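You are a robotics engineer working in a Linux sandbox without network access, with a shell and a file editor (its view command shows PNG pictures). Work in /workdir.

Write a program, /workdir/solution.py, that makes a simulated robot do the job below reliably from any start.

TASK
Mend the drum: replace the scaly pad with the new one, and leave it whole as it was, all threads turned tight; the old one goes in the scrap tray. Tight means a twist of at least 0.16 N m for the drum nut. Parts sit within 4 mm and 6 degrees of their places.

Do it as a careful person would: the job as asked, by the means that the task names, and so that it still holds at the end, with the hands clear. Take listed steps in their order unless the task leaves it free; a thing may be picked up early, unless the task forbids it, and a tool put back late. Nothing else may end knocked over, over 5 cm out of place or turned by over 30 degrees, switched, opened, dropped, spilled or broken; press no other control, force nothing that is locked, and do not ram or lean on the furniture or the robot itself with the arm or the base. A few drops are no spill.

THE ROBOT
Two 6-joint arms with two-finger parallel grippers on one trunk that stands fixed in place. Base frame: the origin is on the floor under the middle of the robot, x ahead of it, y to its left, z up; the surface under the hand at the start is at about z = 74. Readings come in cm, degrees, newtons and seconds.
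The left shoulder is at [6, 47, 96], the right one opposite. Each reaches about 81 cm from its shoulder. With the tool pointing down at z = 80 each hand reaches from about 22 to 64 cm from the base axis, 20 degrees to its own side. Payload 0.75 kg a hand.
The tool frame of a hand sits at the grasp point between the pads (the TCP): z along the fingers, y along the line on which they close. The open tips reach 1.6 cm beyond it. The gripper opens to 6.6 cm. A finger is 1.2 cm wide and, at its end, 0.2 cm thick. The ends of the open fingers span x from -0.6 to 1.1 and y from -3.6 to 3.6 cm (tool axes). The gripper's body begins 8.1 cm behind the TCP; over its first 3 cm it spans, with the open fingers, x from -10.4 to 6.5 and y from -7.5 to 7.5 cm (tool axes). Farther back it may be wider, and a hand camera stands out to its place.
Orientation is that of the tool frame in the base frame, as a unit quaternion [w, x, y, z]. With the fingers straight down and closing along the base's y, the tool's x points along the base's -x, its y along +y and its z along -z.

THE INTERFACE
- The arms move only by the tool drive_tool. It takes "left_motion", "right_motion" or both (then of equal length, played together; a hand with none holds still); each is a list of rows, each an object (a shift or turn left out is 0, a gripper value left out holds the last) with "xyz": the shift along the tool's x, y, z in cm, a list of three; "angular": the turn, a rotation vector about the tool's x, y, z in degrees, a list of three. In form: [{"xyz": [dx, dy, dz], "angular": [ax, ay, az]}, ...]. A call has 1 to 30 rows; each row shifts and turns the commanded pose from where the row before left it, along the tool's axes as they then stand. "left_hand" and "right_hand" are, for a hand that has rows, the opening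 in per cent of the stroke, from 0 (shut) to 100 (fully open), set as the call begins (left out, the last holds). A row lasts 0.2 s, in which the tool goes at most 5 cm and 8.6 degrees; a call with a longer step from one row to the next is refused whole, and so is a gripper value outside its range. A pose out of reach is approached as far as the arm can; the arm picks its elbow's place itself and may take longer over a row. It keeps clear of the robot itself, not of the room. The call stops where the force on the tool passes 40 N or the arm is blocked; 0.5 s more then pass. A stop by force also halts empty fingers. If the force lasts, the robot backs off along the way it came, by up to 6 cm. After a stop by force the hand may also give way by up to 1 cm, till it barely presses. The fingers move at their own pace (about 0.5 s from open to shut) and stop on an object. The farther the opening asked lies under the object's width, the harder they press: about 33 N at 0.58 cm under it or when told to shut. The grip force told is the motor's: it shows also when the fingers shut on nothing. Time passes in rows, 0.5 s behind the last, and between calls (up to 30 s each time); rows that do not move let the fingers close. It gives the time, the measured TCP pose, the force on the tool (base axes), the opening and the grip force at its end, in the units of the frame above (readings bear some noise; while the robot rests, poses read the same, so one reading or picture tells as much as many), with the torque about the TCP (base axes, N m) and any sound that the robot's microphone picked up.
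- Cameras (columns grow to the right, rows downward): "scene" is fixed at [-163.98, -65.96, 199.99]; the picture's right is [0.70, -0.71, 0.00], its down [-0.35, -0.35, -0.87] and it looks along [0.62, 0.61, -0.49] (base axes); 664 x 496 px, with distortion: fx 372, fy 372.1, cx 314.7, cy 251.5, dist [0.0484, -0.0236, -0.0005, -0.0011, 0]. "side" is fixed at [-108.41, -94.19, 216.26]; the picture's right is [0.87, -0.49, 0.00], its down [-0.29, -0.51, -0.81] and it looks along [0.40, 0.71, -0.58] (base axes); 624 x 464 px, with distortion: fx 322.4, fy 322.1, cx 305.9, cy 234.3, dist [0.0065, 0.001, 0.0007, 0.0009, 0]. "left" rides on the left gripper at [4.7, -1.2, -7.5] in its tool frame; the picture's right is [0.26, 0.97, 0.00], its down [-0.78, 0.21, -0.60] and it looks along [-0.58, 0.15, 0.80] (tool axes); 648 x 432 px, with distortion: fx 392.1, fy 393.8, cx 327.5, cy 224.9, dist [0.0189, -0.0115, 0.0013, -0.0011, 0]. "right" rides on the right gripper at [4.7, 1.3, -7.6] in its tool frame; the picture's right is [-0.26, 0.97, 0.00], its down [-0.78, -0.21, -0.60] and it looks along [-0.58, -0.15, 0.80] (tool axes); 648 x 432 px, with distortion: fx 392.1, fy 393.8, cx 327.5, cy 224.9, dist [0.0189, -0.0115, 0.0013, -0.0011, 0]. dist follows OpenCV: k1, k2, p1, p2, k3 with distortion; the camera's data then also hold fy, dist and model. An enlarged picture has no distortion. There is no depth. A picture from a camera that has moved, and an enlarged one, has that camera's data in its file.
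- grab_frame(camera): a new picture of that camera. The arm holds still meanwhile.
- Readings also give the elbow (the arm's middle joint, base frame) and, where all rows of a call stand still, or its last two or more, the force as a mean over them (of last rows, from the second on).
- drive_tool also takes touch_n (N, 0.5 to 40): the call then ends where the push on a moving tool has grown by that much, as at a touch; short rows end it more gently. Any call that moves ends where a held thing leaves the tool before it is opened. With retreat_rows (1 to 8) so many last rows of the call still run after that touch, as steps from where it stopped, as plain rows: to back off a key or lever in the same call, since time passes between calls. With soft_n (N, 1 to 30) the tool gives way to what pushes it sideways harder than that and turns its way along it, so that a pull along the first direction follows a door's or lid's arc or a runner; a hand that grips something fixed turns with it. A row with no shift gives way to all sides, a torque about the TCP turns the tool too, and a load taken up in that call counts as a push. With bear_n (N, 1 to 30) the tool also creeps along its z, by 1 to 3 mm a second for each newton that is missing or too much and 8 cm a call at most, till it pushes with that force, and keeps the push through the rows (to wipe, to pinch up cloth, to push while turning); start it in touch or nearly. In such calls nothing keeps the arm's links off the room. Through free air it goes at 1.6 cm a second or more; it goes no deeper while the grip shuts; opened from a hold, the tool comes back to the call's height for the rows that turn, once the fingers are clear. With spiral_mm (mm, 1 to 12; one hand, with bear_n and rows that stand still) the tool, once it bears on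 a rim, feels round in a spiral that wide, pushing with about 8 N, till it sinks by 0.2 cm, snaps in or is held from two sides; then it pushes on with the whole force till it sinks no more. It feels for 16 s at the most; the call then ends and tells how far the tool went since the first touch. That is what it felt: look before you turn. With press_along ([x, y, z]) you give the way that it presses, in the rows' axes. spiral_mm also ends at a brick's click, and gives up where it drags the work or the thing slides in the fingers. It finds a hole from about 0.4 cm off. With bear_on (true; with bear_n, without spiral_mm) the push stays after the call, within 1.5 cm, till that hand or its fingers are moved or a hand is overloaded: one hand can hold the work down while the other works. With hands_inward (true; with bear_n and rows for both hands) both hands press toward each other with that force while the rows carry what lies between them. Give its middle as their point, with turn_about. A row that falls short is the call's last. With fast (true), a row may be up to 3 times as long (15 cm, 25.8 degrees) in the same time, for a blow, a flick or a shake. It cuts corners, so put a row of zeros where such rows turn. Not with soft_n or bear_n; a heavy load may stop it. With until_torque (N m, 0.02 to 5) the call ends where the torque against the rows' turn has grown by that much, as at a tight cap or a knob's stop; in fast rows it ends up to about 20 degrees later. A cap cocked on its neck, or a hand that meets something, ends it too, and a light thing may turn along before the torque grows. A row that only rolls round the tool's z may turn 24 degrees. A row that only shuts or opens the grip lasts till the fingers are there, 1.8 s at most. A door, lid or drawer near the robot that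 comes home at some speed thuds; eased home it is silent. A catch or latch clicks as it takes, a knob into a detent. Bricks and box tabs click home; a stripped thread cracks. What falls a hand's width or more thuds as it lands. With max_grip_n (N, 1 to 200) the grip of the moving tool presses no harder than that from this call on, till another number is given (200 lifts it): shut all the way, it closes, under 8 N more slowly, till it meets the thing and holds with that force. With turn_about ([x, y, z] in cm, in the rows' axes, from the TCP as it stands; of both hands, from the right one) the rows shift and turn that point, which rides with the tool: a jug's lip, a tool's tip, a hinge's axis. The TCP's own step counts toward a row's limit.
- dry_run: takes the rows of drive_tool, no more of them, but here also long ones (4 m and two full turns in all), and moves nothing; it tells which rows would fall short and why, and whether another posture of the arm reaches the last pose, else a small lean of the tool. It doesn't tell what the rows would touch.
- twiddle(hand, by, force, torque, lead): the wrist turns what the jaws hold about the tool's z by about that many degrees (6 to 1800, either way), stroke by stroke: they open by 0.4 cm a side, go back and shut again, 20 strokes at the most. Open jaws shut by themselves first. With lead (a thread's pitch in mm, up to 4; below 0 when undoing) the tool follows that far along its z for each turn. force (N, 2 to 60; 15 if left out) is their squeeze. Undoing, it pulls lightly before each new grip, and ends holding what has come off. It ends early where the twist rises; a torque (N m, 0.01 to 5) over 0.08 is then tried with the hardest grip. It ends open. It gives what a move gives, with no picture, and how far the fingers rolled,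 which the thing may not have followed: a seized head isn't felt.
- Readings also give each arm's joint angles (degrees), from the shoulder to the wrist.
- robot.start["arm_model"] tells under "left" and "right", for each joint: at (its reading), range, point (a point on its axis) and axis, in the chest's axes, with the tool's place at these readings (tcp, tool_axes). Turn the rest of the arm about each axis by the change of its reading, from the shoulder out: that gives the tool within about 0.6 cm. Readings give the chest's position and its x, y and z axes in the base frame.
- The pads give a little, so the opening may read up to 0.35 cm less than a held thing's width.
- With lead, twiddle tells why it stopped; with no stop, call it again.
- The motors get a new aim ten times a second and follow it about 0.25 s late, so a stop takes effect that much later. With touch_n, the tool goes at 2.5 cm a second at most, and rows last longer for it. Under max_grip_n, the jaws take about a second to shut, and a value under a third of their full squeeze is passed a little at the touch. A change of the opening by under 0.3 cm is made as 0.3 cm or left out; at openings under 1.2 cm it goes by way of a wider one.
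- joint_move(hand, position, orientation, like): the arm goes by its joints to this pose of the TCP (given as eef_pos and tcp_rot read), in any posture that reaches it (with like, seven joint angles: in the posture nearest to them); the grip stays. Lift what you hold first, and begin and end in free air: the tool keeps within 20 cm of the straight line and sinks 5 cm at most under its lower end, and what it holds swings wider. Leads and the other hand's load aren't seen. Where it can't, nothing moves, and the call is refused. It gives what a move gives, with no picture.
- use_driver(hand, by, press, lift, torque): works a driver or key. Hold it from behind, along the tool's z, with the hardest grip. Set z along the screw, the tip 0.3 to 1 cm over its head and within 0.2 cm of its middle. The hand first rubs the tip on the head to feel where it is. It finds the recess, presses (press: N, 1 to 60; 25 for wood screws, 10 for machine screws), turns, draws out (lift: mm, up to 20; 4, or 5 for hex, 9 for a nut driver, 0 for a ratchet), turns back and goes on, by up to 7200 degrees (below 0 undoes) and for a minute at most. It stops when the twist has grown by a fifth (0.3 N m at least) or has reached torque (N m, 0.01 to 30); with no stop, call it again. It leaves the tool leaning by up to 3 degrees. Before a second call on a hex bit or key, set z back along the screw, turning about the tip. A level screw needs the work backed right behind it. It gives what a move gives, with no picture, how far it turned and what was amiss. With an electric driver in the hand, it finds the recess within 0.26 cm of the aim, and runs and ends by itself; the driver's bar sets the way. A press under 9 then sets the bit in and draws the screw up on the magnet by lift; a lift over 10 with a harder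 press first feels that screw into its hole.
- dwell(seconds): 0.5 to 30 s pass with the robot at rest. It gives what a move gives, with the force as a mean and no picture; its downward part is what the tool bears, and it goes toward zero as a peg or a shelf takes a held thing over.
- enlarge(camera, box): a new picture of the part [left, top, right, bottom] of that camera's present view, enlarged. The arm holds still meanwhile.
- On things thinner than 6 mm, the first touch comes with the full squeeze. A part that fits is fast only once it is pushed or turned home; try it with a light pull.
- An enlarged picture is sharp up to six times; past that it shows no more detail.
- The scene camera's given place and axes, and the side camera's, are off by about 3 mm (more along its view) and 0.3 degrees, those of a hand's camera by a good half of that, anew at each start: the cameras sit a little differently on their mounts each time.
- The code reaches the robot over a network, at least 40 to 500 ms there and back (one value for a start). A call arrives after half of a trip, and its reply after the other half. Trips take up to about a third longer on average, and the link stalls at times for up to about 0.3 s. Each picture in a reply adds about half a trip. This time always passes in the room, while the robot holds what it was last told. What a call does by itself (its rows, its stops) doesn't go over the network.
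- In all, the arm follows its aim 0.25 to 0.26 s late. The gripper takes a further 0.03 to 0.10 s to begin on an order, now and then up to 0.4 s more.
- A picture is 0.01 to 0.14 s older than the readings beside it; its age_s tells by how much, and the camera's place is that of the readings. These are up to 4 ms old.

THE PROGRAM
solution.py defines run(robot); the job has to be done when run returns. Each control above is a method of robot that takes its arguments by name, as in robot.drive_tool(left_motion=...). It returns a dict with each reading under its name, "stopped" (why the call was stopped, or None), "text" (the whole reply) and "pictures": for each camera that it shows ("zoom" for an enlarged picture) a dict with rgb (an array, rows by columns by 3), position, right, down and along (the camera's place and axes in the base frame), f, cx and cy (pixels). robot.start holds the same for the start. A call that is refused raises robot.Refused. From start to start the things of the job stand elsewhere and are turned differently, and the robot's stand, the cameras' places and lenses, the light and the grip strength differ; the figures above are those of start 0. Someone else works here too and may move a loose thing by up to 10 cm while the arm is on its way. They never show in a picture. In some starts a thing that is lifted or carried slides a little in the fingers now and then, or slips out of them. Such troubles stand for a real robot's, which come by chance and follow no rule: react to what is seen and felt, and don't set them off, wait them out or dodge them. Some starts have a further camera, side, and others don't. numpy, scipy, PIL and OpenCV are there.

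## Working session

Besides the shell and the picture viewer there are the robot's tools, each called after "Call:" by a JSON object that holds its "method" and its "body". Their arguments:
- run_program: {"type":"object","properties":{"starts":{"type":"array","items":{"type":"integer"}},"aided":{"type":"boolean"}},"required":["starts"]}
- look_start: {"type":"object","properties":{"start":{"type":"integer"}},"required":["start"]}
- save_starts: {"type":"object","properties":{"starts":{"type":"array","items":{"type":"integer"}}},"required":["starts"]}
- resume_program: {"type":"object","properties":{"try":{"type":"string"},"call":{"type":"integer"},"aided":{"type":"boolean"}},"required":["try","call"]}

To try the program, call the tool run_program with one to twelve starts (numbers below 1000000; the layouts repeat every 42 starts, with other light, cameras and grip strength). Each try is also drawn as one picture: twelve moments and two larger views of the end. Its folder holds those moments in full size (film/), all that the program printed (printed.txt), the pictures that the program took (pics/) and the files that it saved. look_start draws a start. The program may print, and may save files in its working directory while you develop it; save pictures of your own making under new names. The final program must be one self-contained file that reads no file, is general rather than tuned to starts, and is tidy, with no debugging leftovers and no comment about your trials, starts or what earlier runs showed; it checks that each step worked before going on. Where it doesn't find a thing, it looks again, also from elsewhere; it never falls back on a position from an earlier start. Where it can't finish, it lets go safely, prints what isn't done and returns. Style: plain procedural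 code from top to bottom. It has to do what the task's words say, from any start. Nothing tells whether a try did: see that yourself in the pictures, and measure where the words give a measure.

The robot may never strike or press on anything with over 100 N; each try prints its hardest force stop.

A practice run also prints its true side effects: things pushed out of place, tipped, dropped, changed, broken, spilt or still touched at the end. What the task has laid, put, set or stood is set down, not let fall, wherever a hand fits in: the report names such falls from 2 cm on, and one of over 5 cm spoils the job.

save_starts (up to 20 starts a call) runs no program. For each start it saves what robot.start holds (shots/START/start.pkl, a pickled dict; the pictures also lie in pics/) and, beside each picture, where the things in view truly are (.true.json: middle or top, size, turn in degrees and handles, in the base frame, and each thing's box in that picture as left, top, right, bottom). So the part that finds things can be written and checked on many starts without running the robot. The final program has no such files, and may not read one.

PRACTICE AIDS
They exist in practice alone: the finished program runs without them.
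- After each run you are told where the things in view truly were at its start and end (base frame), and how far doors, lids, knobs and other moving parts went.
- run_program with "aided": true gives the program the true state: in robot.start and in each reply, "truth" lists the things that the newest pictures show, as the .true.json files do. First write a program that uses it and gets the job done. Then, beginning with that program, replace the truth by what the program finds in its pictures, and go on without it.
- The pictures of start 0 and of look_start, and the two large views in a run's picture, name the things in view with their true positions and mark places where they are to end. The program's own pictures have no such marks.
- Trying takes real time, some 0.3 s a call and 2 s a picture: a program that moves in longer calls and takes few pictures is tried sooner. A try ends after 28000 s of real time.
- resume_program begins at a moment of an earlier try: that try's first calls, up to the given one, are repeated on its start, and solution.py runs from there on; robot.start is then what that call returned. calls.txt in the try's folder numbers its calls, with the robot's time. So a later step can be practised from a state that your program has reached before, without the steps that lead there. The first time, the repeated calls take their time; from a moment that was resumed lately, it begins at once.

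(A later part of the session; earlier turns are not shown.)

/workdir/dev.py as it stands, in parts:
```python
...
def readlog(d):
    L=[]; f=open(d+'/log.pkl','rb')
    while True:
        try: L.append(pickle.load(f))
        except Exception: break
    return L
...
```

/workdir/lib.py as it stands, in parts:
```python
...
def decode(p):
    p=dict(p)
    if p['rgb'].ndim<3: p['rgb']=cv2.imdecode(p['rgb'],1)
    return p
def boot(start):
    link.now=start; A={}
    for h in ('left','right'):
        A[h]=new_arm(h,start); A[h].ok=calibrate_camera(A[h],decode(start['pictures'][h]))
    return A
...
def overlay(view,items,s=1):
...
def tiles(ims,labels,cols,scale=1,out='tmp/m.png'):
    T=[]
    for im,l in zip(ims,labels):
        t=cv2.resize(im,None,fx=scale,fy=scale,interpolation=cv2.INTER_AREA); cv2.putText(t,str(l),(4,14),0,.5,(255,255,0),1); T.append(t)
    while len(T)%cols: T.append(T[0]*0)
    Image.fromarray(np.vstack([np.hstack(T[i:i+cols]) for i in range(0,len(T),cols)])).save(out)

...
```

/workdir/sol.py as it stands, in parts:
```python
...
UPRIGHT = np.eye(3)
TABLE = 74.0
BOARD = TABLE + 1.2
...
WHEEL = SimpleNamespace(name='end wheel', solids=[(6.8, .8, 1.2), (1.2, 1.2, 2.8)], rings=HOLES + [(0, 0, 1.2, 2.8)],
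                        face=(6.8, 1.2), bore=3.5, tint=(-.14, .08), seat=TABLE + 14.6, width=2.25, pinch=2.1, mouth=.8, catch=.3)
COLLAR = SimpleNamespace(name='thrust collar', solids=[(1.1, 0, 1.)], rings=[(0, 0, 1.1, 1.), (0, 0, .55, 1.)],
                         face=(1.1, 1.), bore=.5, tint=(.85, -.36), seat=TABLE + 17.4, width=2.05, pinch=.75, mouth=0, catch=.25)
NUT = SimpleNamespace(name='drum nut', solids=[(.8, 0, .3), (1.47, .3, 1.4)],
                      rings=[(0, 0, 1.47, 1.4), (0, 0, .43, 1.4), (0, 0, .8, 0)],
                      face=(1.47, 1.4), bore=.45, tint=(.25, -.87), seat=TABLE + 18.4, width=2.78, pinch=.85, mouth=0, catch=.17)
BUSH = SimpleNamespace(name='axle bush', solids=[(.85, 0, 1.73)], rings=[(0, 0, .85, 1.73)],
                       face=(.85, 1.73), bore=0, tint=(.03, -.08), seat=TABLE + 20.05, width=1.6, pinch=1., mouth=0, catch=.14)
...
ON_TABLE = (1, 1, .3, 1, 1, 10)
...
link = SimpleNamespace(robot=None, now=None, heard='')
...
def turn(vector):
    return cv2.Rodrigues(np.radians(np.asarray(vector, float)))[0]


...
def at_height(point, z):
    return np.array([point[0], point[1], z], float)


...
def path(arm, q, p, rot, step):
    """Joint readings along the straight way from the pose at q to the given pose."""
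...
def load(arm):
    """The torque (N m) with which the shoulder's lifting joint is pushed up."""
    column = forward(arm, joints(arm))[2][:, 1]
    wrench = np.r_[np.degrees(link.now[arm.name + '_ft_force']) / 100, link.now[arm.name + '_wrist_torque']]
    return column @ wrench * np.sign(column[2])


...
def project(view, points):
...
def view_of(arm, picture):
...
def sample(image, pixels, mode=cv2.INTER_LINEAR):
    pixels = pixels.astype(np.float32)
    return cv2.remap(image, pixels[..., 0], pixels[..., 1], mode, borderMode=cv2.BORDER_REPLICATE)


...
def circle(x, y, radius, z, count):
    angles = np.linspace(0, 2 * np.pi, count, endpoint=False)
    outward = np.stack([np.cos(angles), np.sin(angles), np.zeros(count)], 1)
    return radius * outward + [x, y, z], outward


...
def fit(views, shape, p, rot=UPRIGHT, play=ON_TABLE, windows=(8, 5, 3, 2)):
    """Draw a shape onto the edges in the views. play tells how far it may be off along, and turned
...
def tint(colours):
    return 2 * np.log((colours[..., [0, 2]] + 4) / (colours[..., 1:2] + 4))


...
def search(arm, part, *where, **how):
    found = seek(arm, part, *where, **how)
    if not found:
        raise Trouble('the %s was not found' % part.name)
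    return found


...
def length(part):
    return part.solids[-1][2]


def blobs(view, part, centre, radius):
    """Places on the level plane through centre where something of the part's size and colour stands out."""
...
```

View /workdir/tmp/m.png

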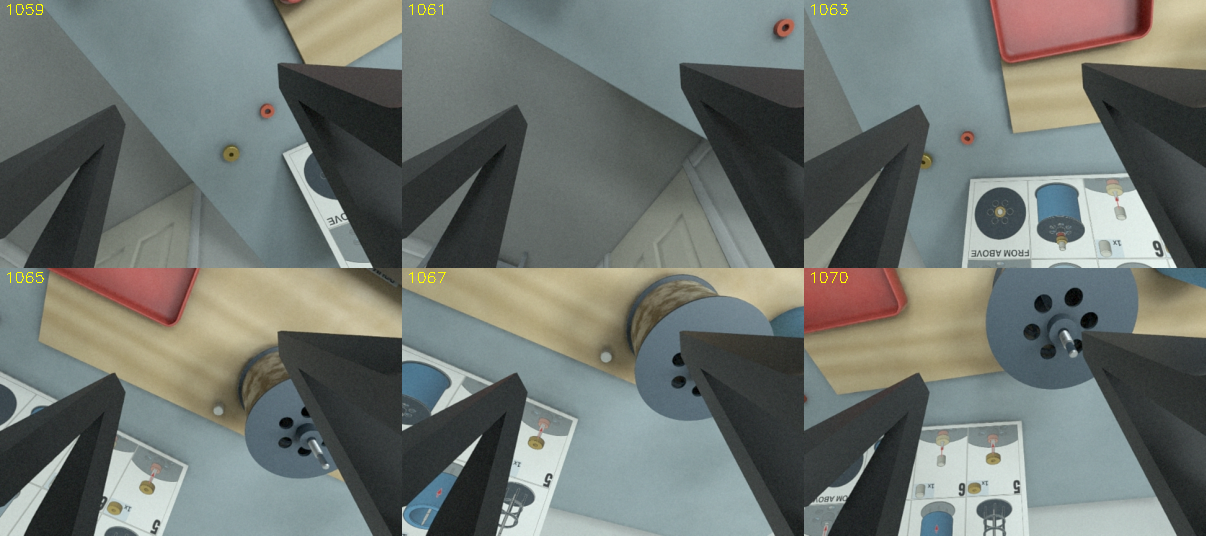

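```bash
cd /workdir && cat > tmp/hunt2.py <<'EOF'
import sys; sys.path.insert(0,'/workdir')
from lib import *
def views_of(run,a,b):
    L=readlog('runs/'+run); A=boot(L[0][3]); last=None; out=[]; T={}
    for n,nm,k,r in L:
        if 'left_eef_pos' in r: last=r
        for t in r.get('truth') or []: T[t['name']]=t
        if a<=n<=b and nm in('grab_frame','enlarge'):
            arm=A[k['camera']]; d=r['arms'][arm.name]; arm.offset=d['offset']; arm.eye=d['eye']; arm.drum=d['drum']; link.now=last
            v=view_of(arm,decode(r['pictures']['zoom' if nm=='enlarge' else k['camera']])); v.n=n; v.kind=nm; v.where=r['where']; v.T=dict(T); v.vis=[t['name'] for t in r.get('truth') or []]; v.arm=arm
            out.append(v)
    return out
if __name__=='__main__':
    run,a,b=sys.argv[1],int(sys.argv[2]),int(sys.argv[3]); part=globals()[sys.argv[4]]
    V=views_of(run,a,b); c=np.array(V[-1].T[part.name]['centre']); print(c); ims=[];lab=[]
    for v in V:
        if 'hunt' not in v.where: continue
        uv=project(v,c); inside=0<=uv[0]<v.image.shape[1] and 0<=uv[1]<v.image.shape[0] and not v.covered[int(uv[1]),int(uv[0])]
        if not inside: continue
        if 'examine' not in v.where:
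            B=blobs(v,part,at_height(c,75),16); print(v.n,'wide',part.name in v.vis,np.round(np.linalg.norm((B-c)[:,:2],axis=1),1))
        elif v.kind=='enlarge':
            B=blobs(v,part,at_height(c,75),2.5); print(v.n,'zoom',part.name in v.vis,uv,np.round(np.linalg.norm((B-c)[:,:2],axis=1),1))
            im=overlay(v,[]); cv2.circle(im,tuple(int(x) for x in uv),45,(255,0,255),1); ims.append(cv2.resize(im,(648,432))); lab.append(v.n)
    if ims: tiles(ims[:6],lab[:6],3,.6)
EOF
python3 tmp/hunt2.py 056_start2 1052 1230 BUSH; echo; python3 tmp/hunt2.py 056_start8 550 760 BUSH
```

```text
[ 44.7 -12.8  76.1]
1065 wide True [15.9 13.9 14.4]
1068 zoom True [331.04 175.91] [1.4]
1071 zoom False [299.45 204.14] []
1091 wide True [ 0.8 13.3 14.3]
1102 wide True [16.  15.9 13.3]
1114 zoom True [ 14.27 395.06] [2.1]
1120 zoom True [ 10.74 240.83] [1.6]
1123 zoom True [ 26.68 359.75] [2.3]
1131 wide True [12.6  2.  14.5]
1139 wide True [ 1.8 15.9 16. ]
1141 wide True [15.9 16.   0.8]
1143 wide True [15.9 15.9 13.5]
1163 wide True [ 0.9  3.2 15.7]
1198 zoom True [ 46.2  308.12] [2.]
1204 zoom True [ 13.87 243.06] [1.5]
1222 wide False [ 8.7 12.2]

[32.9 45.6 74.9]
563 wide True [0.3]
585 wide True [ 0.7 11.8]
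613 wide True [ 0.6 15.6 12.1]
616 zoom True [310.29 199.14] [0.4]
619 zoom True [310.3  207.04] [0.4]
622 zoom True [338.66 215.46] [0.9]
659 wide True [13.  14.  15.9]
741 wide True [ 0.7 15.9 13.8]
```

View /workdir/tmp/m.png

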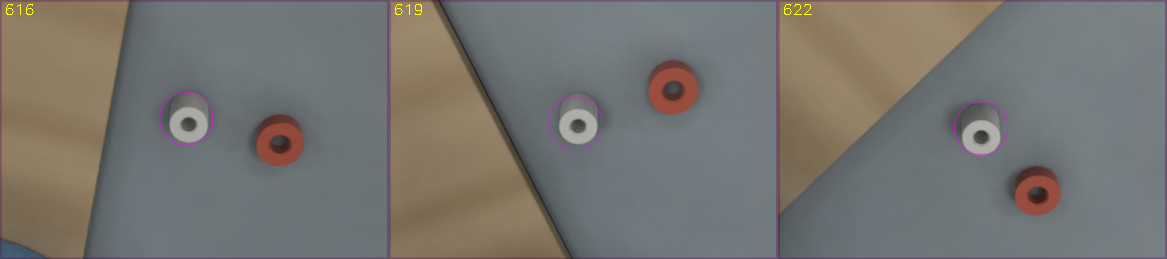

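```bash
cd /workdir && grep -l "examine" runs/*/notes.txt | sed 's/runs.//; s/.notes.txt//' | tr '\n' ' '; nproc; free -g | head -2; df -h /workdir | tail -1; python3 - <<'EOF'
import sys; sys.path.insert(0,'/workdir')
from lib import *
L=readlog('runs/056_start8')
for n,nm,k,r in L:
    if n in (616,): print(nm,k,[ (t) for t in r['truth']], r['where'], r['pictures']['zoom'].keys())
for t in L[0][3]['truth']: print(t)
EOF
```

```text
034_start11 034_start12 034_start14 034_start7 035_start11 035_start21 035_start22 036_start11 036_start32 040_start0 040_start33 040_start34 040_start35 040_start36 040_start37 041_start0 041_start33 041_start34 041_start36 041_start37 042_start33 042_start36 042_start37 043_start36 044_start36 045_start38 046_start26 046_start43 046_start47 046_start49 047_start52 049_start57 049_start61 049_start63 049_start65 049_start66 054_start62 055_start75 055_start78 055_start79 056_start1 056_start2 056_start3 056_start4 056_start5 056_start6 056_start7 056_start8 2
               total        used        free      shared  buff/cache   available
Mem:               3           0           2           0           0           3
/dev/vda        252G   17G   65G  21% /
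enlarge {'camera': 'left', 'box': [239, 85, 410, 199]} [{'name': 'new pad', 'centre': [47.4, 37.5, 81.2], 'size': [12.4, 12.4, 12.0], 'yaw': -123.0, 'tilt': 0, 'foot_top_z': [75.2, 87.2]}, {'name': 'end wheel', 'centre': [41.5, 4.0, 90.0], 'size': [13.3, 13.3, 2.8], 'yaw': -91.0, 'tilt': 0, 'foot_top_z': [88.6, 91.4]}, {'name': 'thrust collar', 'centre': [33.3, 49.9, 74.5], 'size': [2.2, 2.2, 1.0], 'yaw': 118.0, 'tilt': 0, 'foot_top_z': [74.0, 75.0]}, {'name': 'drum nut', 'centre': [30.0, 62.1, 74.7], 'size': [3.0, 3.0, 1.4], 'yaw': 100.0, 'tilt': 0, 'foot_top_z': [74.0, 75.4]}, {'name': 'axle bush', 'centre': [32.9, 45.6, 74.9], 'size': [1.7, 1.7, 1.9], 'yaw': 15.0, 'tilt': 180, 'foot_top_z': [74.0, 75.9]}, {'name': 'scaly pad', 'centre': [41.5, 4.1, 83.4], 'size': [12.4, 12.4, 12.0], 'yaw': -90.0, 'tilt': 0, 'foot_top_z': [77.4, 89.4]}, {'name': 'scrap', 'top': [41.0, -22.5, 75.6], 'size': [18.4, 17.4], 'yaw': -90.0}, {'name': 'scrap tray', 'centre': [41.0, -22.5, 76.9], 'size': [19.0, 18.0, 3.5], 'yaw': -90.0, 'tilt': 0, 'foot_top_z': [75.2, 78.7]}, {'name': 'drum leaflet', 'centre': [70.1, -24.2, 87.3], 'size': [42.0, 19.3, 26.5], 'yaw': -91.0, 'tilt': 0, 'foot_top_z': [74.0, 100.5]}] ['park', 'pick_up', 'hunt', 'examine'] dict_keys(['position', 'right', 'down', 'along', 'f', 'cx', 'cy', 'age_s', 'rgb'])
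{'name': 'new pad', 'centre': [47.4, 37.5, 81.2], 'size': [12.4, 12.4, 12.0], 'yaw': -123.0, 'tilt': 0, 'foot_top_z': [75.2, 87.2]}
{'name': 'end wheel', 'centre': [41.5, 4.0, 90.0], 'size': [13.3, 13.3, 2.8], 'yaw': -90.0, 'tilt': 0, 'foot_top_z': [88.6, 91.4]}
{'name': 'scaly pad', 'centre': [41.5, 4.0, 83.4], 'size': [12.4, 12.4, 12.0], 'yaw': -90.0, 'tilt': 0, 'foot_top_z': [77.4, 89.4]}
{'name': 'scrap', 'top': [41.0, -22.5, 75.6], 'size': [18.4, 17.4], 'yaw': -90.0}
{'name': 'drum cage', 'centre': [41.5, 4.0, 85.5], 'size': [13.6, 13.6, 20.2], 'yaw': -90.0, 'tilt': 0, 'foot_top_z': [75.4, 95.6]}
{'name': 'scrap tray', 'centre': [41.0, -22.5, 76.9], 'size': [19.0, 18.0, 3.5], 'yaw': -90.0, 'tilt': 0, 'foot_top_z': [75.2, 78.7]}
{'name': 'drum kit board', 'centre': [37.0, 4.0, 75.5], 'size': [76.0, 32.0, 3.0], 'yaw': -90.0, 'tilt': 0, 'foot_top_z': [74.0, 77.0]}
```

```bash
cd /workdir && cat > tmp/mkex.py <<'EOF'
import sys; sys.path.insert(0,'/workdir'); sys.path.insert(0,'/workdir/tmp')
from hunt2 import *
import re,os
os.makedirs('tmp/ex',exist_ok=True)
runs=[r for r in sorted(os.listdir('runs')) if r[:3]>='040' and os.path.exists('runs/%s/notes.txt'%r) and 'examine' in open('runs/%s/notes.txt'%r).read()]
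names={p.name:k for k,p in (('BUSH',BUSH),('NUT',NUT),('COLLAR',COLLAR))}
tot=0
for run in runs:
    notes=open('runs/%s/notes.txt'%run).read().splitlines(); part=None; ex=[]; hs=[]
    for l in notes:
        m=re.search(r'> (hunt|pick_up) \[\w+,([a-z ]+)',l)
        if m: part=m.group(2)
        m=re.match(r' *(\d+) +[\d.]+ +examine .*-> (.*) \((\d+)\)',l)
        if m: ex.append((int(m.group(1))-int(m.group(3)),int(m.group(1)),part,m.group(2)))
    L=readlog('runs/'+run)
    try: A=boot(L[0][3])
    except Exception as e: print(run,e); continue
    last=None; T={}; out=[]; cur={}; wide=[]
    for n,nm,k,r in L:
        if 'left_eef_pos' in r: last=r
        for t in r.get('truth') or []: T[t['name']]=t
        if nm in ('enlarge','grab_frame') and 'hunt' in r['where']:
            if nm=='grab_frame' and 'examine' in r['where']: continue
            arm=A[k['camera']]; d=r['arms'][arm.name]; arm.offset=d['offset']; arm.eye=d['eye']; link.now=last
            pic=r['pictures']['zoom' if nm=='enlarge' else k['camera']]
            v=view_of(arm,decode(pic)); del v.image; v.png=pic['rgb']; v.covered=cv2.imencode('.png',v.covered)[1]; v.n=n; v.T=dict(T); v.vis=[t['name'] for t in r.get('truth') or []]
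            if nm=='grab_frame':
                nx=[e for e in ex if e[1]>n]; v.part=nx[0][2] if nx else None; wide.append(v); continue
            for e in ex:
                if e[0]<n<=e[1]: cur.setdefault(e,[]).append(v)
    for e,V in cur.items(): out.append(SimpleNamespace(run=run,call=e[1],part=names.get(e[2]),old=e[3],views=V))
    pickle.dump((out,wide),open('tmp/ex/%s.pkl'%run,'wb')); tot+=len(out); print(run,len(out),len(wide),end='; ')
print(tot)
EOF
time python3 tmp/mkex.py; du -sh tmp/ex
```

```text
040_start0 3 3; 040_start33 3 3; 040_start34 3 3; 040_start35 32 34; 040_start36 3 3; 040_start37 3 3; 041_start0 6 6; 041_start33 131 55; 041_start34 12 7; 041_start36 9 9; 041_start37 2 2; 042_start33 2 1; 042_start36 4 4; 042_start37 1 1; 043_start36 'left'
044_start36 1 1; 045_start38 11 5; 046_start26 1 1; 046_start43 1 1; 046_start47 1 1; 046_start49 7 8; 047_start52 1 1; 049_start57 1 1; 049_start61 1 2; 049_start63 1 1; 049_start65 2 2; 049_start66 1 2; 054_start62 1 1; 055_start75 7 52; 055_start78 2 2; 055_start79 2 2; 056_start1 62 40; 056_start2 123 87; 056_start3 129 145; 056_start4 107 125; 056_start5 92 60; 056_start6 199 122; 056_start7 85 133; 056_start8 111 128; 1163
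1.4G	tmp/ex
real	1m21.887s
user	1m17.656s
sys	0m3.812s
```

```bash
cd /workdir && cat > tmp/exset.py <<'EOF'
import sys,glob; sys.path.insert(0,'/workdir')
from lib import *
def inflate(v):
    w=SimpleNamespace(**vars(v)); w.image=16*np.sqrt(cv2.imdecode(v.png,1).astype(np.float32)); w.covered=cv2.imdecode(v.covered,0); return w
def onplane(v,z):
    ray=v.axes@np.r_[(np.array([324,216.])-v.centre)/v.focal,1]; return v.eye+ray*(z-v.eye[2])/ray[2]
def examples():
    for f in sorted(glob.glob('tmp/ex/*.pkl')):
        out,wide=pickle.load(open(f,'rb'))
        for e in out:
            if not e.part: continue
            e.P=globals()[e.part]; v=e.views[0]; e.t=v.T.get(e.P.name)
            if e.t is None: continue
            c=np.array(e.t['centre']); e.high=v.eye[2]>120.5
            e.floors=[WHEEL.seat+1.2] if e.high else [TABLE,BOARD]
            e.middle=onplane(v,e.floors[0]+1); e.pos=np.linalg.norm(project(v,c)-[324,216])<75 and abs(c[2]-e.floors[0]-1)<3
            yield e
if __name__=='__main__':
    P=[];N=[]
    for e in examples():
        (P if e.pos else N).append(e)
        if e.pos and e.old=='None': print('missed',e.run,e.call,e.part,e.t['centre'],e.t['tilt'],len(e.views))
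        if not e.pos and e.old!='None': print('false',e.run,e.call,e.part,e.t['centre'],e.t['tilt'],e.old,e.middle)
    print(len(P),len(N),sum(len(e.views)>1 for e in N))
    pickle.dump((P,[e for e in N if len(e.views)>1]),open('tmp/exset.pkl','wb'))
EOF
python3 tmp/exset.py; ls -la tmp/exset.pkl
```

```text
false 040_start35 601 COLLAR [17.9, 31.9, 76.3] 78 <[ 44.5  -10.25  76.14] t[39.6 41.4] seen 1.00 sup 0.53> [ 45.83 -10.75  75.  ]
false 041_start33 1650 BUSH [41.3, -12.0, 76.1] 90 <[ 58.68 -33.33  76.  ] t[-7.2 56.8] seen 1.00 sup 0.69> [ 58.45 -34.43  75.  ]
false 041_start36 684 COLLAR [36.4, -10.7, 76.2] 90 <[ 44.66 -18.93  76.4 ] t[51. 26.] seen 1.00 sup 0.55> [ 45.34 -18.84  75.  ]
missed 055_start75 183 NUT [18.8, -20.3, 75.9] 0 1
missed 055_start75 221 NUT [18.8, -20.3, 75.9] 0 1
missed 055_start75 259 NUT [18.8, -20.3, 75.9] 0 1
missed 055_start75 294 NUT [18.8, -20.3, 75.9] 0 1
missed 056_start1 563 COLLAR [43.3, -17.0, 75.7] 1 3
missed 056_start1 618 COLLAR [43.3, -17.0, 75.7] 1 3
false 056_start1 680 COLLAR [43.3, -17.0, 75.7] 1 <[ 55.59 -32.39  76.09] t[  9.5 -56.5] seen 1.00 sup 0.54> [ 55.57 -33.69  75.  ]
false 056_start1 743 COLLAR [43.3, -17.0, 75.7] 1 <[ 54.73 -32.06  76.09] t[ 51.5 -25. ] seen 1.00 sup 0.61> [ 56.45 -32.31  75.  ]
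missed 056_start1 826 COLLAR [43.3, -17.0, 75.7] 1 3
false 056_start1 857 COLLAR [43.3, -17.0, 75.7] 1 <[ 45.07 -39.71  76.28] t[ 36.3 -44.3] seen 1.00 sup 0.51> [ 46.39 -39.44  75.  ]
false 056_start1 916 COLLAR [43.2, -17.0, 75.7] 2 <[ 54.   -31.01  76.24] t[ 51.5 -25.1] seen 1.00 sup 0.59> [ 53.84 -29.76  75.  ]
false 056_start1 959 COLLAR [43.2, -17.0, 75.7] 2 <[ 45.51 -38.17  76.04] t[ 36.4 -44.2] seen 1.00 sup 0.46> [ 46.9  -37.73  75.  ]
false 056_start1 1006 COLLAR [43.2, -17.0, 75.7] 2 <[ 45.92 -36.72  74.99] t[ 37.  -43.7] seen 1.00 sup 0.54> [ 47.04 -36.13  75.  ]
false 056_start2 281 COLLAR [35.0, -21.1, 75.7] 0 <[ 44.99 -24.34  76.32] t[56.3 10.7] seen 1.00 sup 0.52> [ 46.37 -23.48  75.  ]
false 056_start2 314 COLLAR [35.0, -21.1, 75.7] 0 <[ 44.09 -26.04  76.14] t[51.6 24.9] seen 1.00 sup 0.59> [ 44.31 -26.12  75.  ]
missed 056_start2 1071 BUSH [44.7, -12.8, 76.1] 0 2
missed 056_start2 1250 BUSH [44.7, -12.8, 76.1] 0 2
missed 056_start2 1411 BUSH [44.7, -12.8, 76.1] 0 2
missed 056_start2 1575 BUSH [44.7, -12.8, 76.1] 0 2
missed 056_start2 1748 BUSH [44.7, -12.8, 76.1] 0 2
missed 056_start3 997 BUSH [39.3, 21.2, 76.1] 0 1
missed 056_start3 1158 BUSH [39.3, 21.2, 76.1] 0 1
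missed 056_start3 1328 BUSH [39.3, 21.2, 76.1] 0 1
missed 056_start3 1489 BUSH [39.3, 21.2, 76.1] 0 1
missed 056_start3 1656 BUSH [39.3, 21.2, 76.1] 0 1
missed 056_start4 318 COLLAR [46.8, 8.7, 75.7] 180 3
missed 056_start4 370 COLLAR [46.8, 8.7, 75.7] 180 3
missed 056_start4 413 COLLAR [46.8, 8.7, 75.7] 180 3
missed 056_start4 465 COLLAR [46.8, 8.7, 75.7] 180 3
missed 056_start4 517 COLLAR [46.8, 8.7, 75.7] 180 3
missed 056_start4 991 BUSH [20.1, 2.3, 76.1] 90 3
missed 056_start4 1108 BUSH [20.1, 2.3, 76.1] 90 3
missed 056_start4 1231 BUSH [20.1, 2.3, 76.1] 90 3
missed 056_start4 1363 BUSH [20.1, 2.3, 76.1] 90 3
missed 056_start4 1474 BUSH [20.1, 2.3, 76.1] 90 3
false 056_start5 328 COLLAR [37.1, -20.0, 76.1] 0 <[ 44.92 -19.02  75.81] t[54.1 18.7] seen 1.00 sup 0.56> [ 45.09 -18.51  75.  ]
false 056_start5 382 COLLAR [37.1, -20.0, 76.1] 0 <[ 45.04 -19.02  75.98] t[56.7  8.3] seen 1.00 sup 0.59> [ 44.35 -18.47  75.  ]
false 056_start5 485 COLLAR [37.1, -20.0, 76.1] 0 <[ 44.66 -19.12  76.54] t[55.1 15.8] seen 1.00 sup 0.60> [ 45.77 -19.76  75.  ]
false 056_start5 579 COLLAR [37.1, -20.0, 76.1] 0 <[ 45.23 -18.98  75.6 ] t[56.2 10.9] seen 1.00 sup 0.55> [ 45.86 -20.1   75.  ]
false 056_start5 633 COLLAR [37.1, -20.0, 76.1] 0 <[ 44.83 -19.02  76.24] t[55.6 14. ] seen 1.00 sup 0.60> [ 44.4 -18.4  75. ]
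false 056_start5 747 COLLAR [37.1, -20.0, 76.1] 0 <[ 44.86 -35.38  76.26] t[ 56.  -12.2] seen 1.00 sup 0.61> [ 45.54 -36.73  75.  ]
false 056_start5 777 COLLAR [35.6, -18.3, 76.1] 0 <[ 44.37 -33.34  76.25] t[ 53.9 -19.5] seen 1.00 sup 0.48> [ 44.9  -33.72  75.  ]
false 056_start5 813 COLLAR [34.3, -17.1, 76.1] 0 <[ 43.16 -32.    76.  ] t[ 54.7 -16.9] seen 1.00 sup 0.56> [ 43.55 -32.78  75.  ]
false 056_start5 1032 COLLAR [33.4, -16.3, 76.1] 0 <[ 24.95 -22.1   76.24] t[-53.6 -20.3] seen 1.00 sup 0.46> [ 25.01 -21.33  75.  ]
false 056_start5 1069 COLLAR [33.4, -16.3, 76.1] 0 <[ 25.33 -32.88  76.17] t[54.  19.1] seen 1.00 sup 0.49> [ 26.57 -33.9   75.  ]
false 056_start6 562 COLLAR [28.7, -23.2, 76.6] 90 <[ 45.17 -21.75  76.01] t[51.3 25.5] seen 1.00 sup 0.55> [ 46.29 -20.36  75.  ]
missed 056_start6 627 COLLAR [28.7, -23.2, 76.6] 90 3
false 056_start6 772 COLLAR [28.7, -23.2, 76.6] 90 <[ 45.01 -21.46  76.37] t[56.1 11.8] seen 1.00 sup 0.42> [ 46.56 -20.78  75.  ]
missed 056_start6 862 COLLAR [28.7, -23.1, 76.6] 90 3
false 056_start6 891 COLLAR [28.7, -23.1, 76.6] 90 <[ 45.13 -21.46  76.25] t[35.4 45. ] seen 1.00 sup 0.48> [ 46.29 -21.02  75.  ]
false 056_start6 934 COLLAR [28.7, -23.1, 76.6] 90 <[ 45.36 -38.21  75.86] t[ 50.7 -26.7] seen 1.00 sup 0.47> [ 46.14 -36.93  75.  ]
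false 056_start6 985 COLLAR [27.0, -22.0, 76.6] 90 <[ 43.4  -26.04  76.38] t[57.   6.1] seen 1.00 sup 0.50> [ 43.94 -28.18  75.  ]
false 056_start6 1074 COLLAR [25.3, -22.3, 76.6] 90 <[ 41.37 -19.11  76.04] t[44.  36.8] seen 1.00 sup 0.59> [ 41.74 -19.33  75.  ]
missed 056_start6 1148 COLLAR [25.3, -22.3, 76.6] 90 3
false 056_start6 1212 COLLAR [25.3, -22.3, 76.6] 90 <[ 30.51 -19.35  76.22] t[-4.5 57.1] seen 1.00 sup 0.38> [ 30.67 -19.48  75.  ]
missed 056_start6 1255 COLLAR [25.3, -22.3, 76.6] 90 3
false 056_start6 1295 COLLAR [25.3, -22.3, 76.6] 90 <[ 29.12 -19.55  76.1 ] t[ 2.5 57.2] seen 1.00 sup 0.37> [ 29.51 -18.84  75.  ]
missed 056_start6 1389 COLLAR [25.3, -22.3, 76.6] 90 3
false 056_start6 1400 COLLAR [25.3, -22.3, 76.6] 90 <[ 40.   -18.99  76.  ] t[57.   5.9] seen 1.00 sup 0.49> [ 38.42 -17.93  75.  ]
false 056_start6 1425 COLLAR [25.3, -22.3, 76.6] 90 <[ 41.11 -19.1   76.2 ] t[22.6 52.7] seen 1.00 sup 0.49> [ 42.09 -18.88  75.  ]
false 056_start6 1450 COLLAR [25.3, -22.3, 76.6] 90 <[ 41.1  -19.07  76.43] t[23.4 52.3] seen 1.00 sup 0.51> [ 41.64 -18.74  75.  ]
false 056_start6 1515 COLLAR [25.3, -22.3, 76.6] 90 <[ 42.37 -23.8   74.8 ] t[56.3 10.8] seen 1.00 sup 0.50> [ 44.26 -23.12  75.  ]
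missed 056_start6 1660 COLLAR [25.3, -22.3, 76.6] 90 3
false 056_start6 1700 COLLAR [25.3, -22.3, 76.6] 90 <[ 29.55 -19.5   74.79] t[-6. 57.] seen 1.00 sup 0.43> [ 29.95 -18.47  75.  ]
false 056_start6 2461 BUSH [40.9, -13.6, 76.1] 0 <[31.75 -1.43 76.12] t[ 20.6 -53.5] seen 1.00 sup 0.58> [32.59 -2.44 75.  ]
missed 056_start7 496 COLLAR [40.1, 27.1, 76.2] 90 1
missed 056_start7 595 COLLAR [40.1, 27.1, 76.2] 90 1
missed 056_start7 630 COLLAR [40.1, 27.1, 76.2] 90 1
missed 056_start8 622 BUSH [32.9, 45.6, 74.9] 180 3
missed 056_start8 801 BUSH [32.9, 45.6, 74.9] 180 3
missed 056_start8 1027 BUSH [32.9, 45.6, 74.9] 180 3
missed 056_start8 1203 BUSH [32.9, 45.6, 74.9] 180 3
missed 056_start8 1408 BUSH [32.9, 45.6, 74.9] 180 3
219 944 744
-rw-r--r-- 1 agent agent 995127913 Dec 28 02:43 tmp/exset.pkl
```

```bash
cd /workdir && cat > tmp/exview.py <<'EOF'
import sys; sys.path.insert(0,'/workdir/tmp')
from exset import *
ims=[];lab=[]
for a in sys.argv[1:]:
    run,c=a.split(':'); out,wide=pickle.load(open('tmp/ex/%s.pkl'%run,'rb'))
    e=[e for e in out if e.call==int(c)][0]
    for k in range(3):
        if k<len(e.views):
            v=inflate(e.views[k]); im=overlay(v,[]); t=v.T[globals()[e.part].name]; uv=project(v,np.array(t['centre'])); cv2.circle(im,tuple(int(x) for x in uv),60,(255,0,255),1)
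            im=cv2.resize(im,(648,432))[66:366,124:524]
        else: im=np.zeros((300,400,3),np.uint8)
        ims.append(im); lab.append(a[4:] if k==0 else '')
tiles(ims,lab,6,.55)
EOF
python3 tmp/exview.py 056_start1:563 056_start4:318 056_start4:991 056_start6:627 056_start7:496 055_start75:183 056_start5:328 056_start1:743 041_start33:1650 056_start6:2461
```

```text
(no output)
```

View /workdir/tmp/m.png

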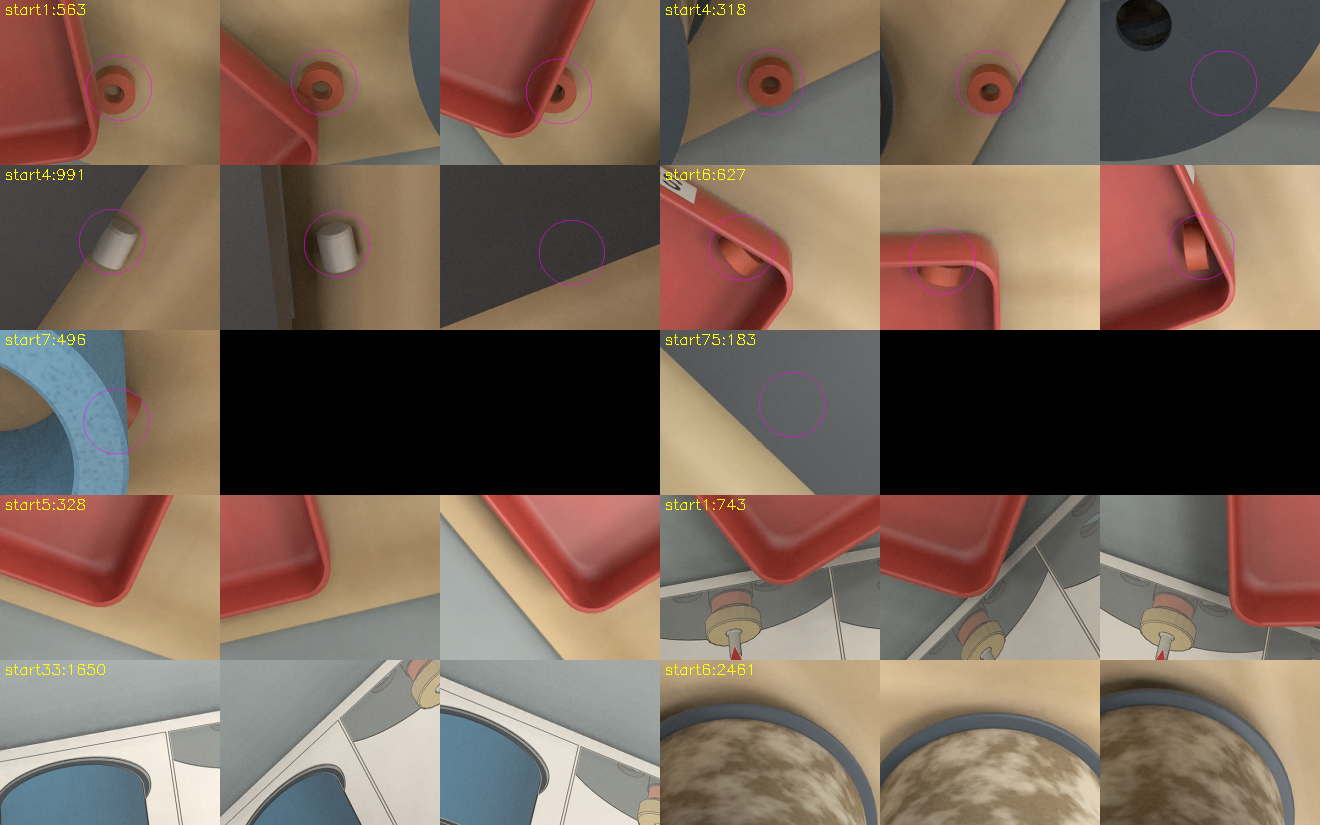

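```bash
cd /workdir && rm tmp/exset.pkl && cat > tmp/exfit.py <<'EOF'
import sys; sys.path.insert(0,'/workdir/tmp')
from exset import *
import time
half_=int(sys.argv[1]); R=[]; t0=time.time(); seen=set()
def ways_of(part):
    half=length(part)/2
    return [(UPRIGHT, half)] + [(turn([180, 0, 0]), half)] * (part is not COLLAR)+[(turn([0, 0, yaw]) @ turn([0, 90, 0]), part.face[0]) for yaw in range(0, 360 if part is NUT else 180, 30)]
def inside(view,part,f):
    rims=np.vstack([circle(0,0,r,z,16)[0] for r,a,b in part.solids for z in (a,b)]); uv=project(view,f.p+rims@f.rot.T); c=uv.mean(0)
    hull=cv2.convexHull(uv.astype(np.float32))[:,0]
    a=tint(sample(view.image,(c+.75*(hull-c))[None]))[0]; b=tint(sample(view.image,(c+1.25*(hull-c))[None]))[0]
    return np.linalg.norm(a-part.tint,axis=1), np.linalg.norm(b-part.tint,axis=1)
for i,e in enumerate(examples()):
    if i%2!=half_: continue
    key=(e.run,e.part,tuple(np.round(e.middle/1.5)),e.pos,e.t['tilt'])
    if key in seen: continue
    seen.add(key); part=e.P; middle=e.middle; half=length(part)/2; rec=SimpleNamespace(run=e.run,call=e.call,part=e.part,pos=e.pos,t=e.t,old=e.old,views=[])
    for v in e.views:
        v=inflate(v); middle=onplane(v,middle[2]); B=blobs(v,part,middle,2.5); F=[]
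        for bi,blob in enumerate(B[:2]):
            for fi,floor in enumerate(e.floors):
                for wi,(rot,h) in enumerate(ways_of(part)):
                    for k,lift in enumerate((1,1.7)):
                        c=v.eye+(blob-v.eye)*(floor+h*lift-v.eye[2])/(blob-v.eye)[2]; c[2]=floor+h
                        f=fit([v],part,c-half*rot[:,2],rot,ON_TABLE,(20,14,9,6,4,3,2)); f.id=(bi,fi,wi,k); f.c=f.p+half*f.rot[:,2]; f.ins,f.out=inside(v,part,f); F.append(f)
        rec.views.append(F)
    R.append(rec)
pickle.dump(R,open('tmp/exfit%d.pkl'%half_,'wb')); print(len(R),time.time()-t0)
EOF
export OMP_NUM_THREADS=1 OPENBLAS_NUM_THREADS=1; (python3 tmp/exfit.py 0 & python3 tmp/exfit.py 1; wait)
```

```text
402 465.66683411598206
406 474.6283893585205
```

```bash
cd /workdir && cat > tmp/exan.py <<'EOF'
import sys,pickle,numpy as np
np.set_printoptions(precision=2,suppress=True,linewidth=200)
R=pickle.load(open('tmp/exfit0.pkl','rb'))+pickle.load(open('tmp/exfit1.pkl','rb'))
for part in ('COLLAR','NUT','BUSH'):
    for pos in (True,False):
        S=[];C=[]
        for r in R:
            if r.part!=part or r.pos!=pos: continue
            for F in r.views:
                if not F: continue
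                f=max(F,key=lambda f:f.merit); err=np.linalg.norm((f.c-r.t['centre'])[:2])
                if pos and err>1.: continue
                S.append(f.support); C.append((np.mean(f.ins<.3),np.median(f.ins),np.median(f.out)))
        S=np.array(S);C=np.array(C); q=[0,5,25,50,75,95,99,100]
        print(part,pos,len(S),'sup',np.percentile(S,q),'\n    inside share',np.percentile(C[S>.6,0],q),'med in',np.percentile(C[S>.6,1],q), (S>.6).sum())
print('negatives with two views above .62')
for r in R:
    if r.pos: continue
    B=[max(F,key=lambda f:f.merit) for F in r.views if F]; s=sorted([f.support for f in B])[::-1]
    if len(s)>1 and s[1]>.66: print(r.run,r.call,r.part,np.round(s,2),np.round([np.mean(f.ins<.3) for f in B],2),B[0].c,r.t['centre'])
print('positives with second view below .72')
for r in R:
    if not r.pos: continue
    B=[max(F,key=lambda f:f.merit) for F in r.views if F]; s=sorted([f.support for f in B])[::-1]
    if len(s)>1 and s[1]<.72: print(r.run,r.call,r.part,np.round([f.support for f in B],2),np.round([np.mean(f.ins<.3) for f in B],2),np.round([np.linalg.norm((f.c-r.t['centre'])[:2]) for f in B],1),r.t['centre'],r.t['tilt'])
EOF
python3 tmp/exan.py
```

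```text
COLLAR True 113 sup [0.62 0.71 0.85 0.87 0.89 0.95 0.97 0.98] 
    inside share [0.56 0.72 0.89 1.   1.   1.   1.   1.  ] med in [0.02 0.03 0.06 0.09 0.13 0.23 0.25 0.25] 113
COLLAR False 545 sup [0.22 0.42 0.51 0.55 0.61 0.79 0.84 0.86] 
    inside share [0.   0.   0.11 0.22 0.5  0.94 1.   1.  ] med in [0.16 0.22 0.35 0.42 0.46 0.58 0.68 0.76] 148
NUT True 133 sup [0.61 0.65 0.75 0.8  0.84 0.87 0.89 0.91] 
    inside share [0.5  0.78 0.89 1.   1.   1.   1.   1.  ] med in [0.02 0.03 0.05 0.07 0.11 0.17 0.19 0.26] 133Traceback (most recent call last):
  File "/workdir/tmp/exan.py", line 15, in <module>
    print(part,pos,len(S),'sup',np.percentile(S,q),'\n    inside share',np.percentile(C[S>.6,0],q),'med in',np.percentile(C[S>.6,1],q), (S>.6).sum())
                                                                        ~~~~~~~~~~~~~^^^^^^^^^^^^^
    return _quantile_unchecked(
        a, q, axis, out, overwrite_input, method, keepdims, weights)
    return _ureduce(a,
                    func=_quantile_ureduce_func,
    ...<5 lines>...
                    overwrite_input=overwrite_input,
                    method=method)
    r = func(a, **kwargs)
    result = _quantile(arr,
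                       quantiles=q,
    ...<2 lines>...
                       out=out,
                       weights=wgt)
    slices_having_nans = np.isnan(arr[-1, ...])
                                  ~~~^^^^^^^^^
IndexError: index -1 is out of bounds for axis 0 with size 0
```

```bash
cd /workdir && sed -i 's/S=np.array(S);C=np.array(C); q=/S=np.array(S+[.601]);C=np.array(C+[(.5,.2,.5)]); q=/' tmp/exan.py && python3 tmp/exan.py | tail -n +7
```

```text
NUT False 3 sup [0.3  0.31 0.31 0.33 0.46 0.57 0.6  0.6 ] 
    inside share [0.5 0.5 0.5 0.5 0.5 0.5 0.5 0.5] med in [0.2 0.2 0.2 0.2 0.2 0.2 0.2 0.2] 1
BUSH True 183 sup [0.43 0.5  0.82 0.95 0.98 1.   1.   1.  ] 
    inside share [0.44 0.78 1.   1.   1.   1.   1.   1.  ] med in [0.01 0.01 0.02 0.04 0.07 0.13 0.16 0.63] 162
BUSH False 800 sup [0.05 0.23 0.35 0.43 0.5  0.58 0.67 0.79] 
    inside share [0.22 0.28 0.61 0.97 1.   1.   1.   1.  ] med in [0.01 0.02 0.04 0.15 0.21 0.61 0.63 0.64] 32
negatives with two views above .62
056_start6 658 COLLAR [0.79 0.67 0.48] [0.72 0.94 0.17] [ 35.98 -20.5   75.97] [28.7, -23.2, 76.6]
056_start6 1054 COLLAR [0.73 0.66 0.55] [0.83 0.78 0.72] [ 25.73 -22.17  75.94] [25.3, -22.3, 76.6]
056_start6 1360 COLLAR [0.78 0.71 0.55] [0.44 1.   0.06] [ 31.83 -18.6   74.54] [25.3, -22.3, 76.6]
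056_start1 585 COLLAR [0.86 0.76 0.52] [1.   0.89 0.61] [ 42.3  -19.47  76.32] [43.3, -17.0, 75.7]
056_start6 1678 COLLAR [0.69 0.66 0.61] [0.22 0.44 0.  ] [ 39.71 -18.25  75.02] [25.3, -22.3, 76.6]
positives with second view below .72
040_start37 188 NUT [0.7  0.67 0.71] [1. 1. 1.] [0.5 0.1 0.3] [42.7, 6.9, 90.5] 0
041_start37 244 NUT [0.64 0.71 0.8 ] [1.   1.   0.89] [0.3 0.2 0.4] [42.6, 7.0, 90.5] 0
042_start36 692 BUSH [0.67 0.89 0.71] [1. 1. 1.] [0.3 0.1 0.3] [25.5, -47.3, 74.9] 90
046_start49 352 NUT [0.62 0.81 0.71] [0.65 0.65 0.6 ] [1.3 1.2 1.5] [39.1, 63.1, 75.4] 90
056_start1 317 NUT [0.67 0.67 0.65] [0.83 0.83 0.83] [0.6 0.5 0.6] [42.4, -29.6, 76.3] 0
056_start1 1060 BUSH [0.67 0.84 0.58] [0.72 1.   0.5 ] [0.3 0.3 0.6] [39.4, -39.2, 76.5] 91
056_start1 1137 BUSH [0.55 0.65 0.56] [0.5  0.78 0.56] [0.7 0.4 0.6] [37.4, -53.2, 75.5] 85
056_start1 1203 BUSH [0.52 0.56 0.61] [0.5  0.44 0.44] [0.6 0.4 0.4] [39.0, -53.1, 75.4] 84
056_start3 532 BUSH [0.59 0.59 0.54] [1. 1. 1.] [0.6 0.3 1.1] [35.6, 51.2, 74.9] 180
056_start3 832 BUSH [0.84 0.57 0.65] [1. 1. 1.] [0.8 0.8 0.5] [41.6, 6.4, 90.5] 62
056_start4 1363 BUSH [0.47 0.91 0.4 ] [1. 1. 1.] [1.  0.1 1.1] [20.1, 2.3, 76.1] 90
056_start6 862 COLLAR [0.52 0.6  0.57] [0.94 0.83 0.28] [1.5 1.2 2.9] [28.7, -23.1, 76.6] 90
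056_start6 1148 COLLAR [0.71 0.57 0.62] [0.72 0.44 0.89] [0.4 1.7 0.6] [25.3, -22.3, 76.6] 90
056_start7 378 NUT [0.69 0.64 0.63] [1.   0.94 0.83] [0.3 0.4 0.3] [40.5, 10.0, 90.5] 0
056_start8 801 BUSH [0.48 0.98 0.48] [1. 1. 1.] [0.3 0.4 0.2] [32.9, 45.6, 74.9] 180
056_start8 1829 NUT [0.68 0.61 0.68] [1.   0.83 0.83] [0.4 0.5 0.4] [40.9, 10.4, 90.5] 0
040_start37 213 NUT [0.76 0.62 0.71] [1.   0.94 0.89] [0.5 0.2 0.3] [42.7, 6.9, 90.5] 0
041_start37 218 NUT [0.67 0.65 0.79] [1.   1.   0.89] [0.5 0.4 0.4] [42.6, 7.0, 90.5] 0
042_start36 674 BUSH [0.7  0.7  0.72] [1. 1. 1.] [0.4 0.1 0.2] [25.5, -47.3, 74.9] 90
056_start1 252 NUT [0.68 0.68 0.62] [0.83 0.78 0.78] [0.6 0.6 0.6] [35.6, -38.2, 76.3] 0
056_start1 380 NUT [0.69 0.67 0.67] [0.83 0.78 0.78] [0.4 0.5 0.4] [35.4, -36.3, 76.3] 0
056_start1 1104 BUSH [0.57 0.69 0.6 ] [0.44 0.72 0.61] [0.2 0.6 0.5] [35.9, -53.7, 75.6] 85
056_start1 1170 BUSH [0.46 0.59 0.5 ] [0.44 0.78 0.5 ] [0.6 0.3 0.8] [38.2, -53.1, 75.5] 83
056_start1 1237 BUSH [0.66 0.54 0.88] [1. 1. 1.] [0.4 0.3 0.3] [44.4, -53.1, 75.4] 83
056_start4 991 BUSH [0.43 0.84 0.43] [1. 1. 1.] [0.8 0.2 2. ] [20.1, 2.3, 76.1] 90
056_start6 627 COLLAR [0.51 0.55 0.62] [0.94 0.94 0.89] [1.8 1.2 0.4] [28.7, -23.2, 76.6] 90
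056_start6 837 COLLAR [0.5  0.57 0.79] [0.83 0.89 0.72] [1.4 1.3 0.4] [28.7, -23.2, 76.6] 90
056_start6 1255 COLLAR [0.72 0.56 0.66] [0.56 0.83 0.72] [0.6 1.4 0.4] [25.3, -22.3, 76.6] 90
056_start6 1389 COLLAR [0.82 0.56 0.64] [0.89 0.89 0.72] [0.6 1.6 0.4] [25.3, -22.3, 76.6] 90
056_start6 1660 COLLAR [0.77 0.56 0.67] [0.89 0.72 0.72] [0.5 1.5 0.3] [25.3, -22.3, 76.6] 90
056_start8 334 NUT [0.69 0.73 0.67] [0.75 0.7  0.65] [0.3 0.3 0.3] [37.6, 64.0, 75.4] 90
056_start8 1203 BUSH [0.47 0.48 0.48] [1. 1. 1.] [0.3 0.2 0.3] [32.9, 45.6, 74.9] 180
```

```bash
cd /workdir && cat > tmp/exview2.py <<'EOF'
import sys; sys.path.insert(0,'/workdir/tmp')
from exset import *
R=pickle.load(open('tmp/exfit0.pkl','rb'))+pickle.load(open('tmp/exfit1.pkl','rb'))
ims=[];lab=[]
for a in sys.argv[1:]:
    run,c=a.split(':'); out,wide=pickle.load(open('tmp/ex/%s.pkl'%run,'rb'))
    e=[e for e in out if e.call==int(c)][0]; r=[r for r in R if r.run==run and r.call==int(c)][0]; part=globals()[e.part]
    for k in range(3):
        v=inflate(e.views[k]); f=max(r.views[k],key=lambda f:f.merit); im=overlay(v,[(part,f)],2); u,w=(2*project(v,f.c)).astype(int)
        ims.append(im[w-110:w+110,u-110:u+110]); lab.append('%.2f %s %.1f'%(f.support,f.id,f.c[2]))
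tiles(ims,lab,6,1)
EOF
python3 tmp/exview2.py 056_start8:1203 056_start3:532 056_start4:991 056_start1:1203 056_start1:317 056_start8:1829
```

```text
(no output)
```

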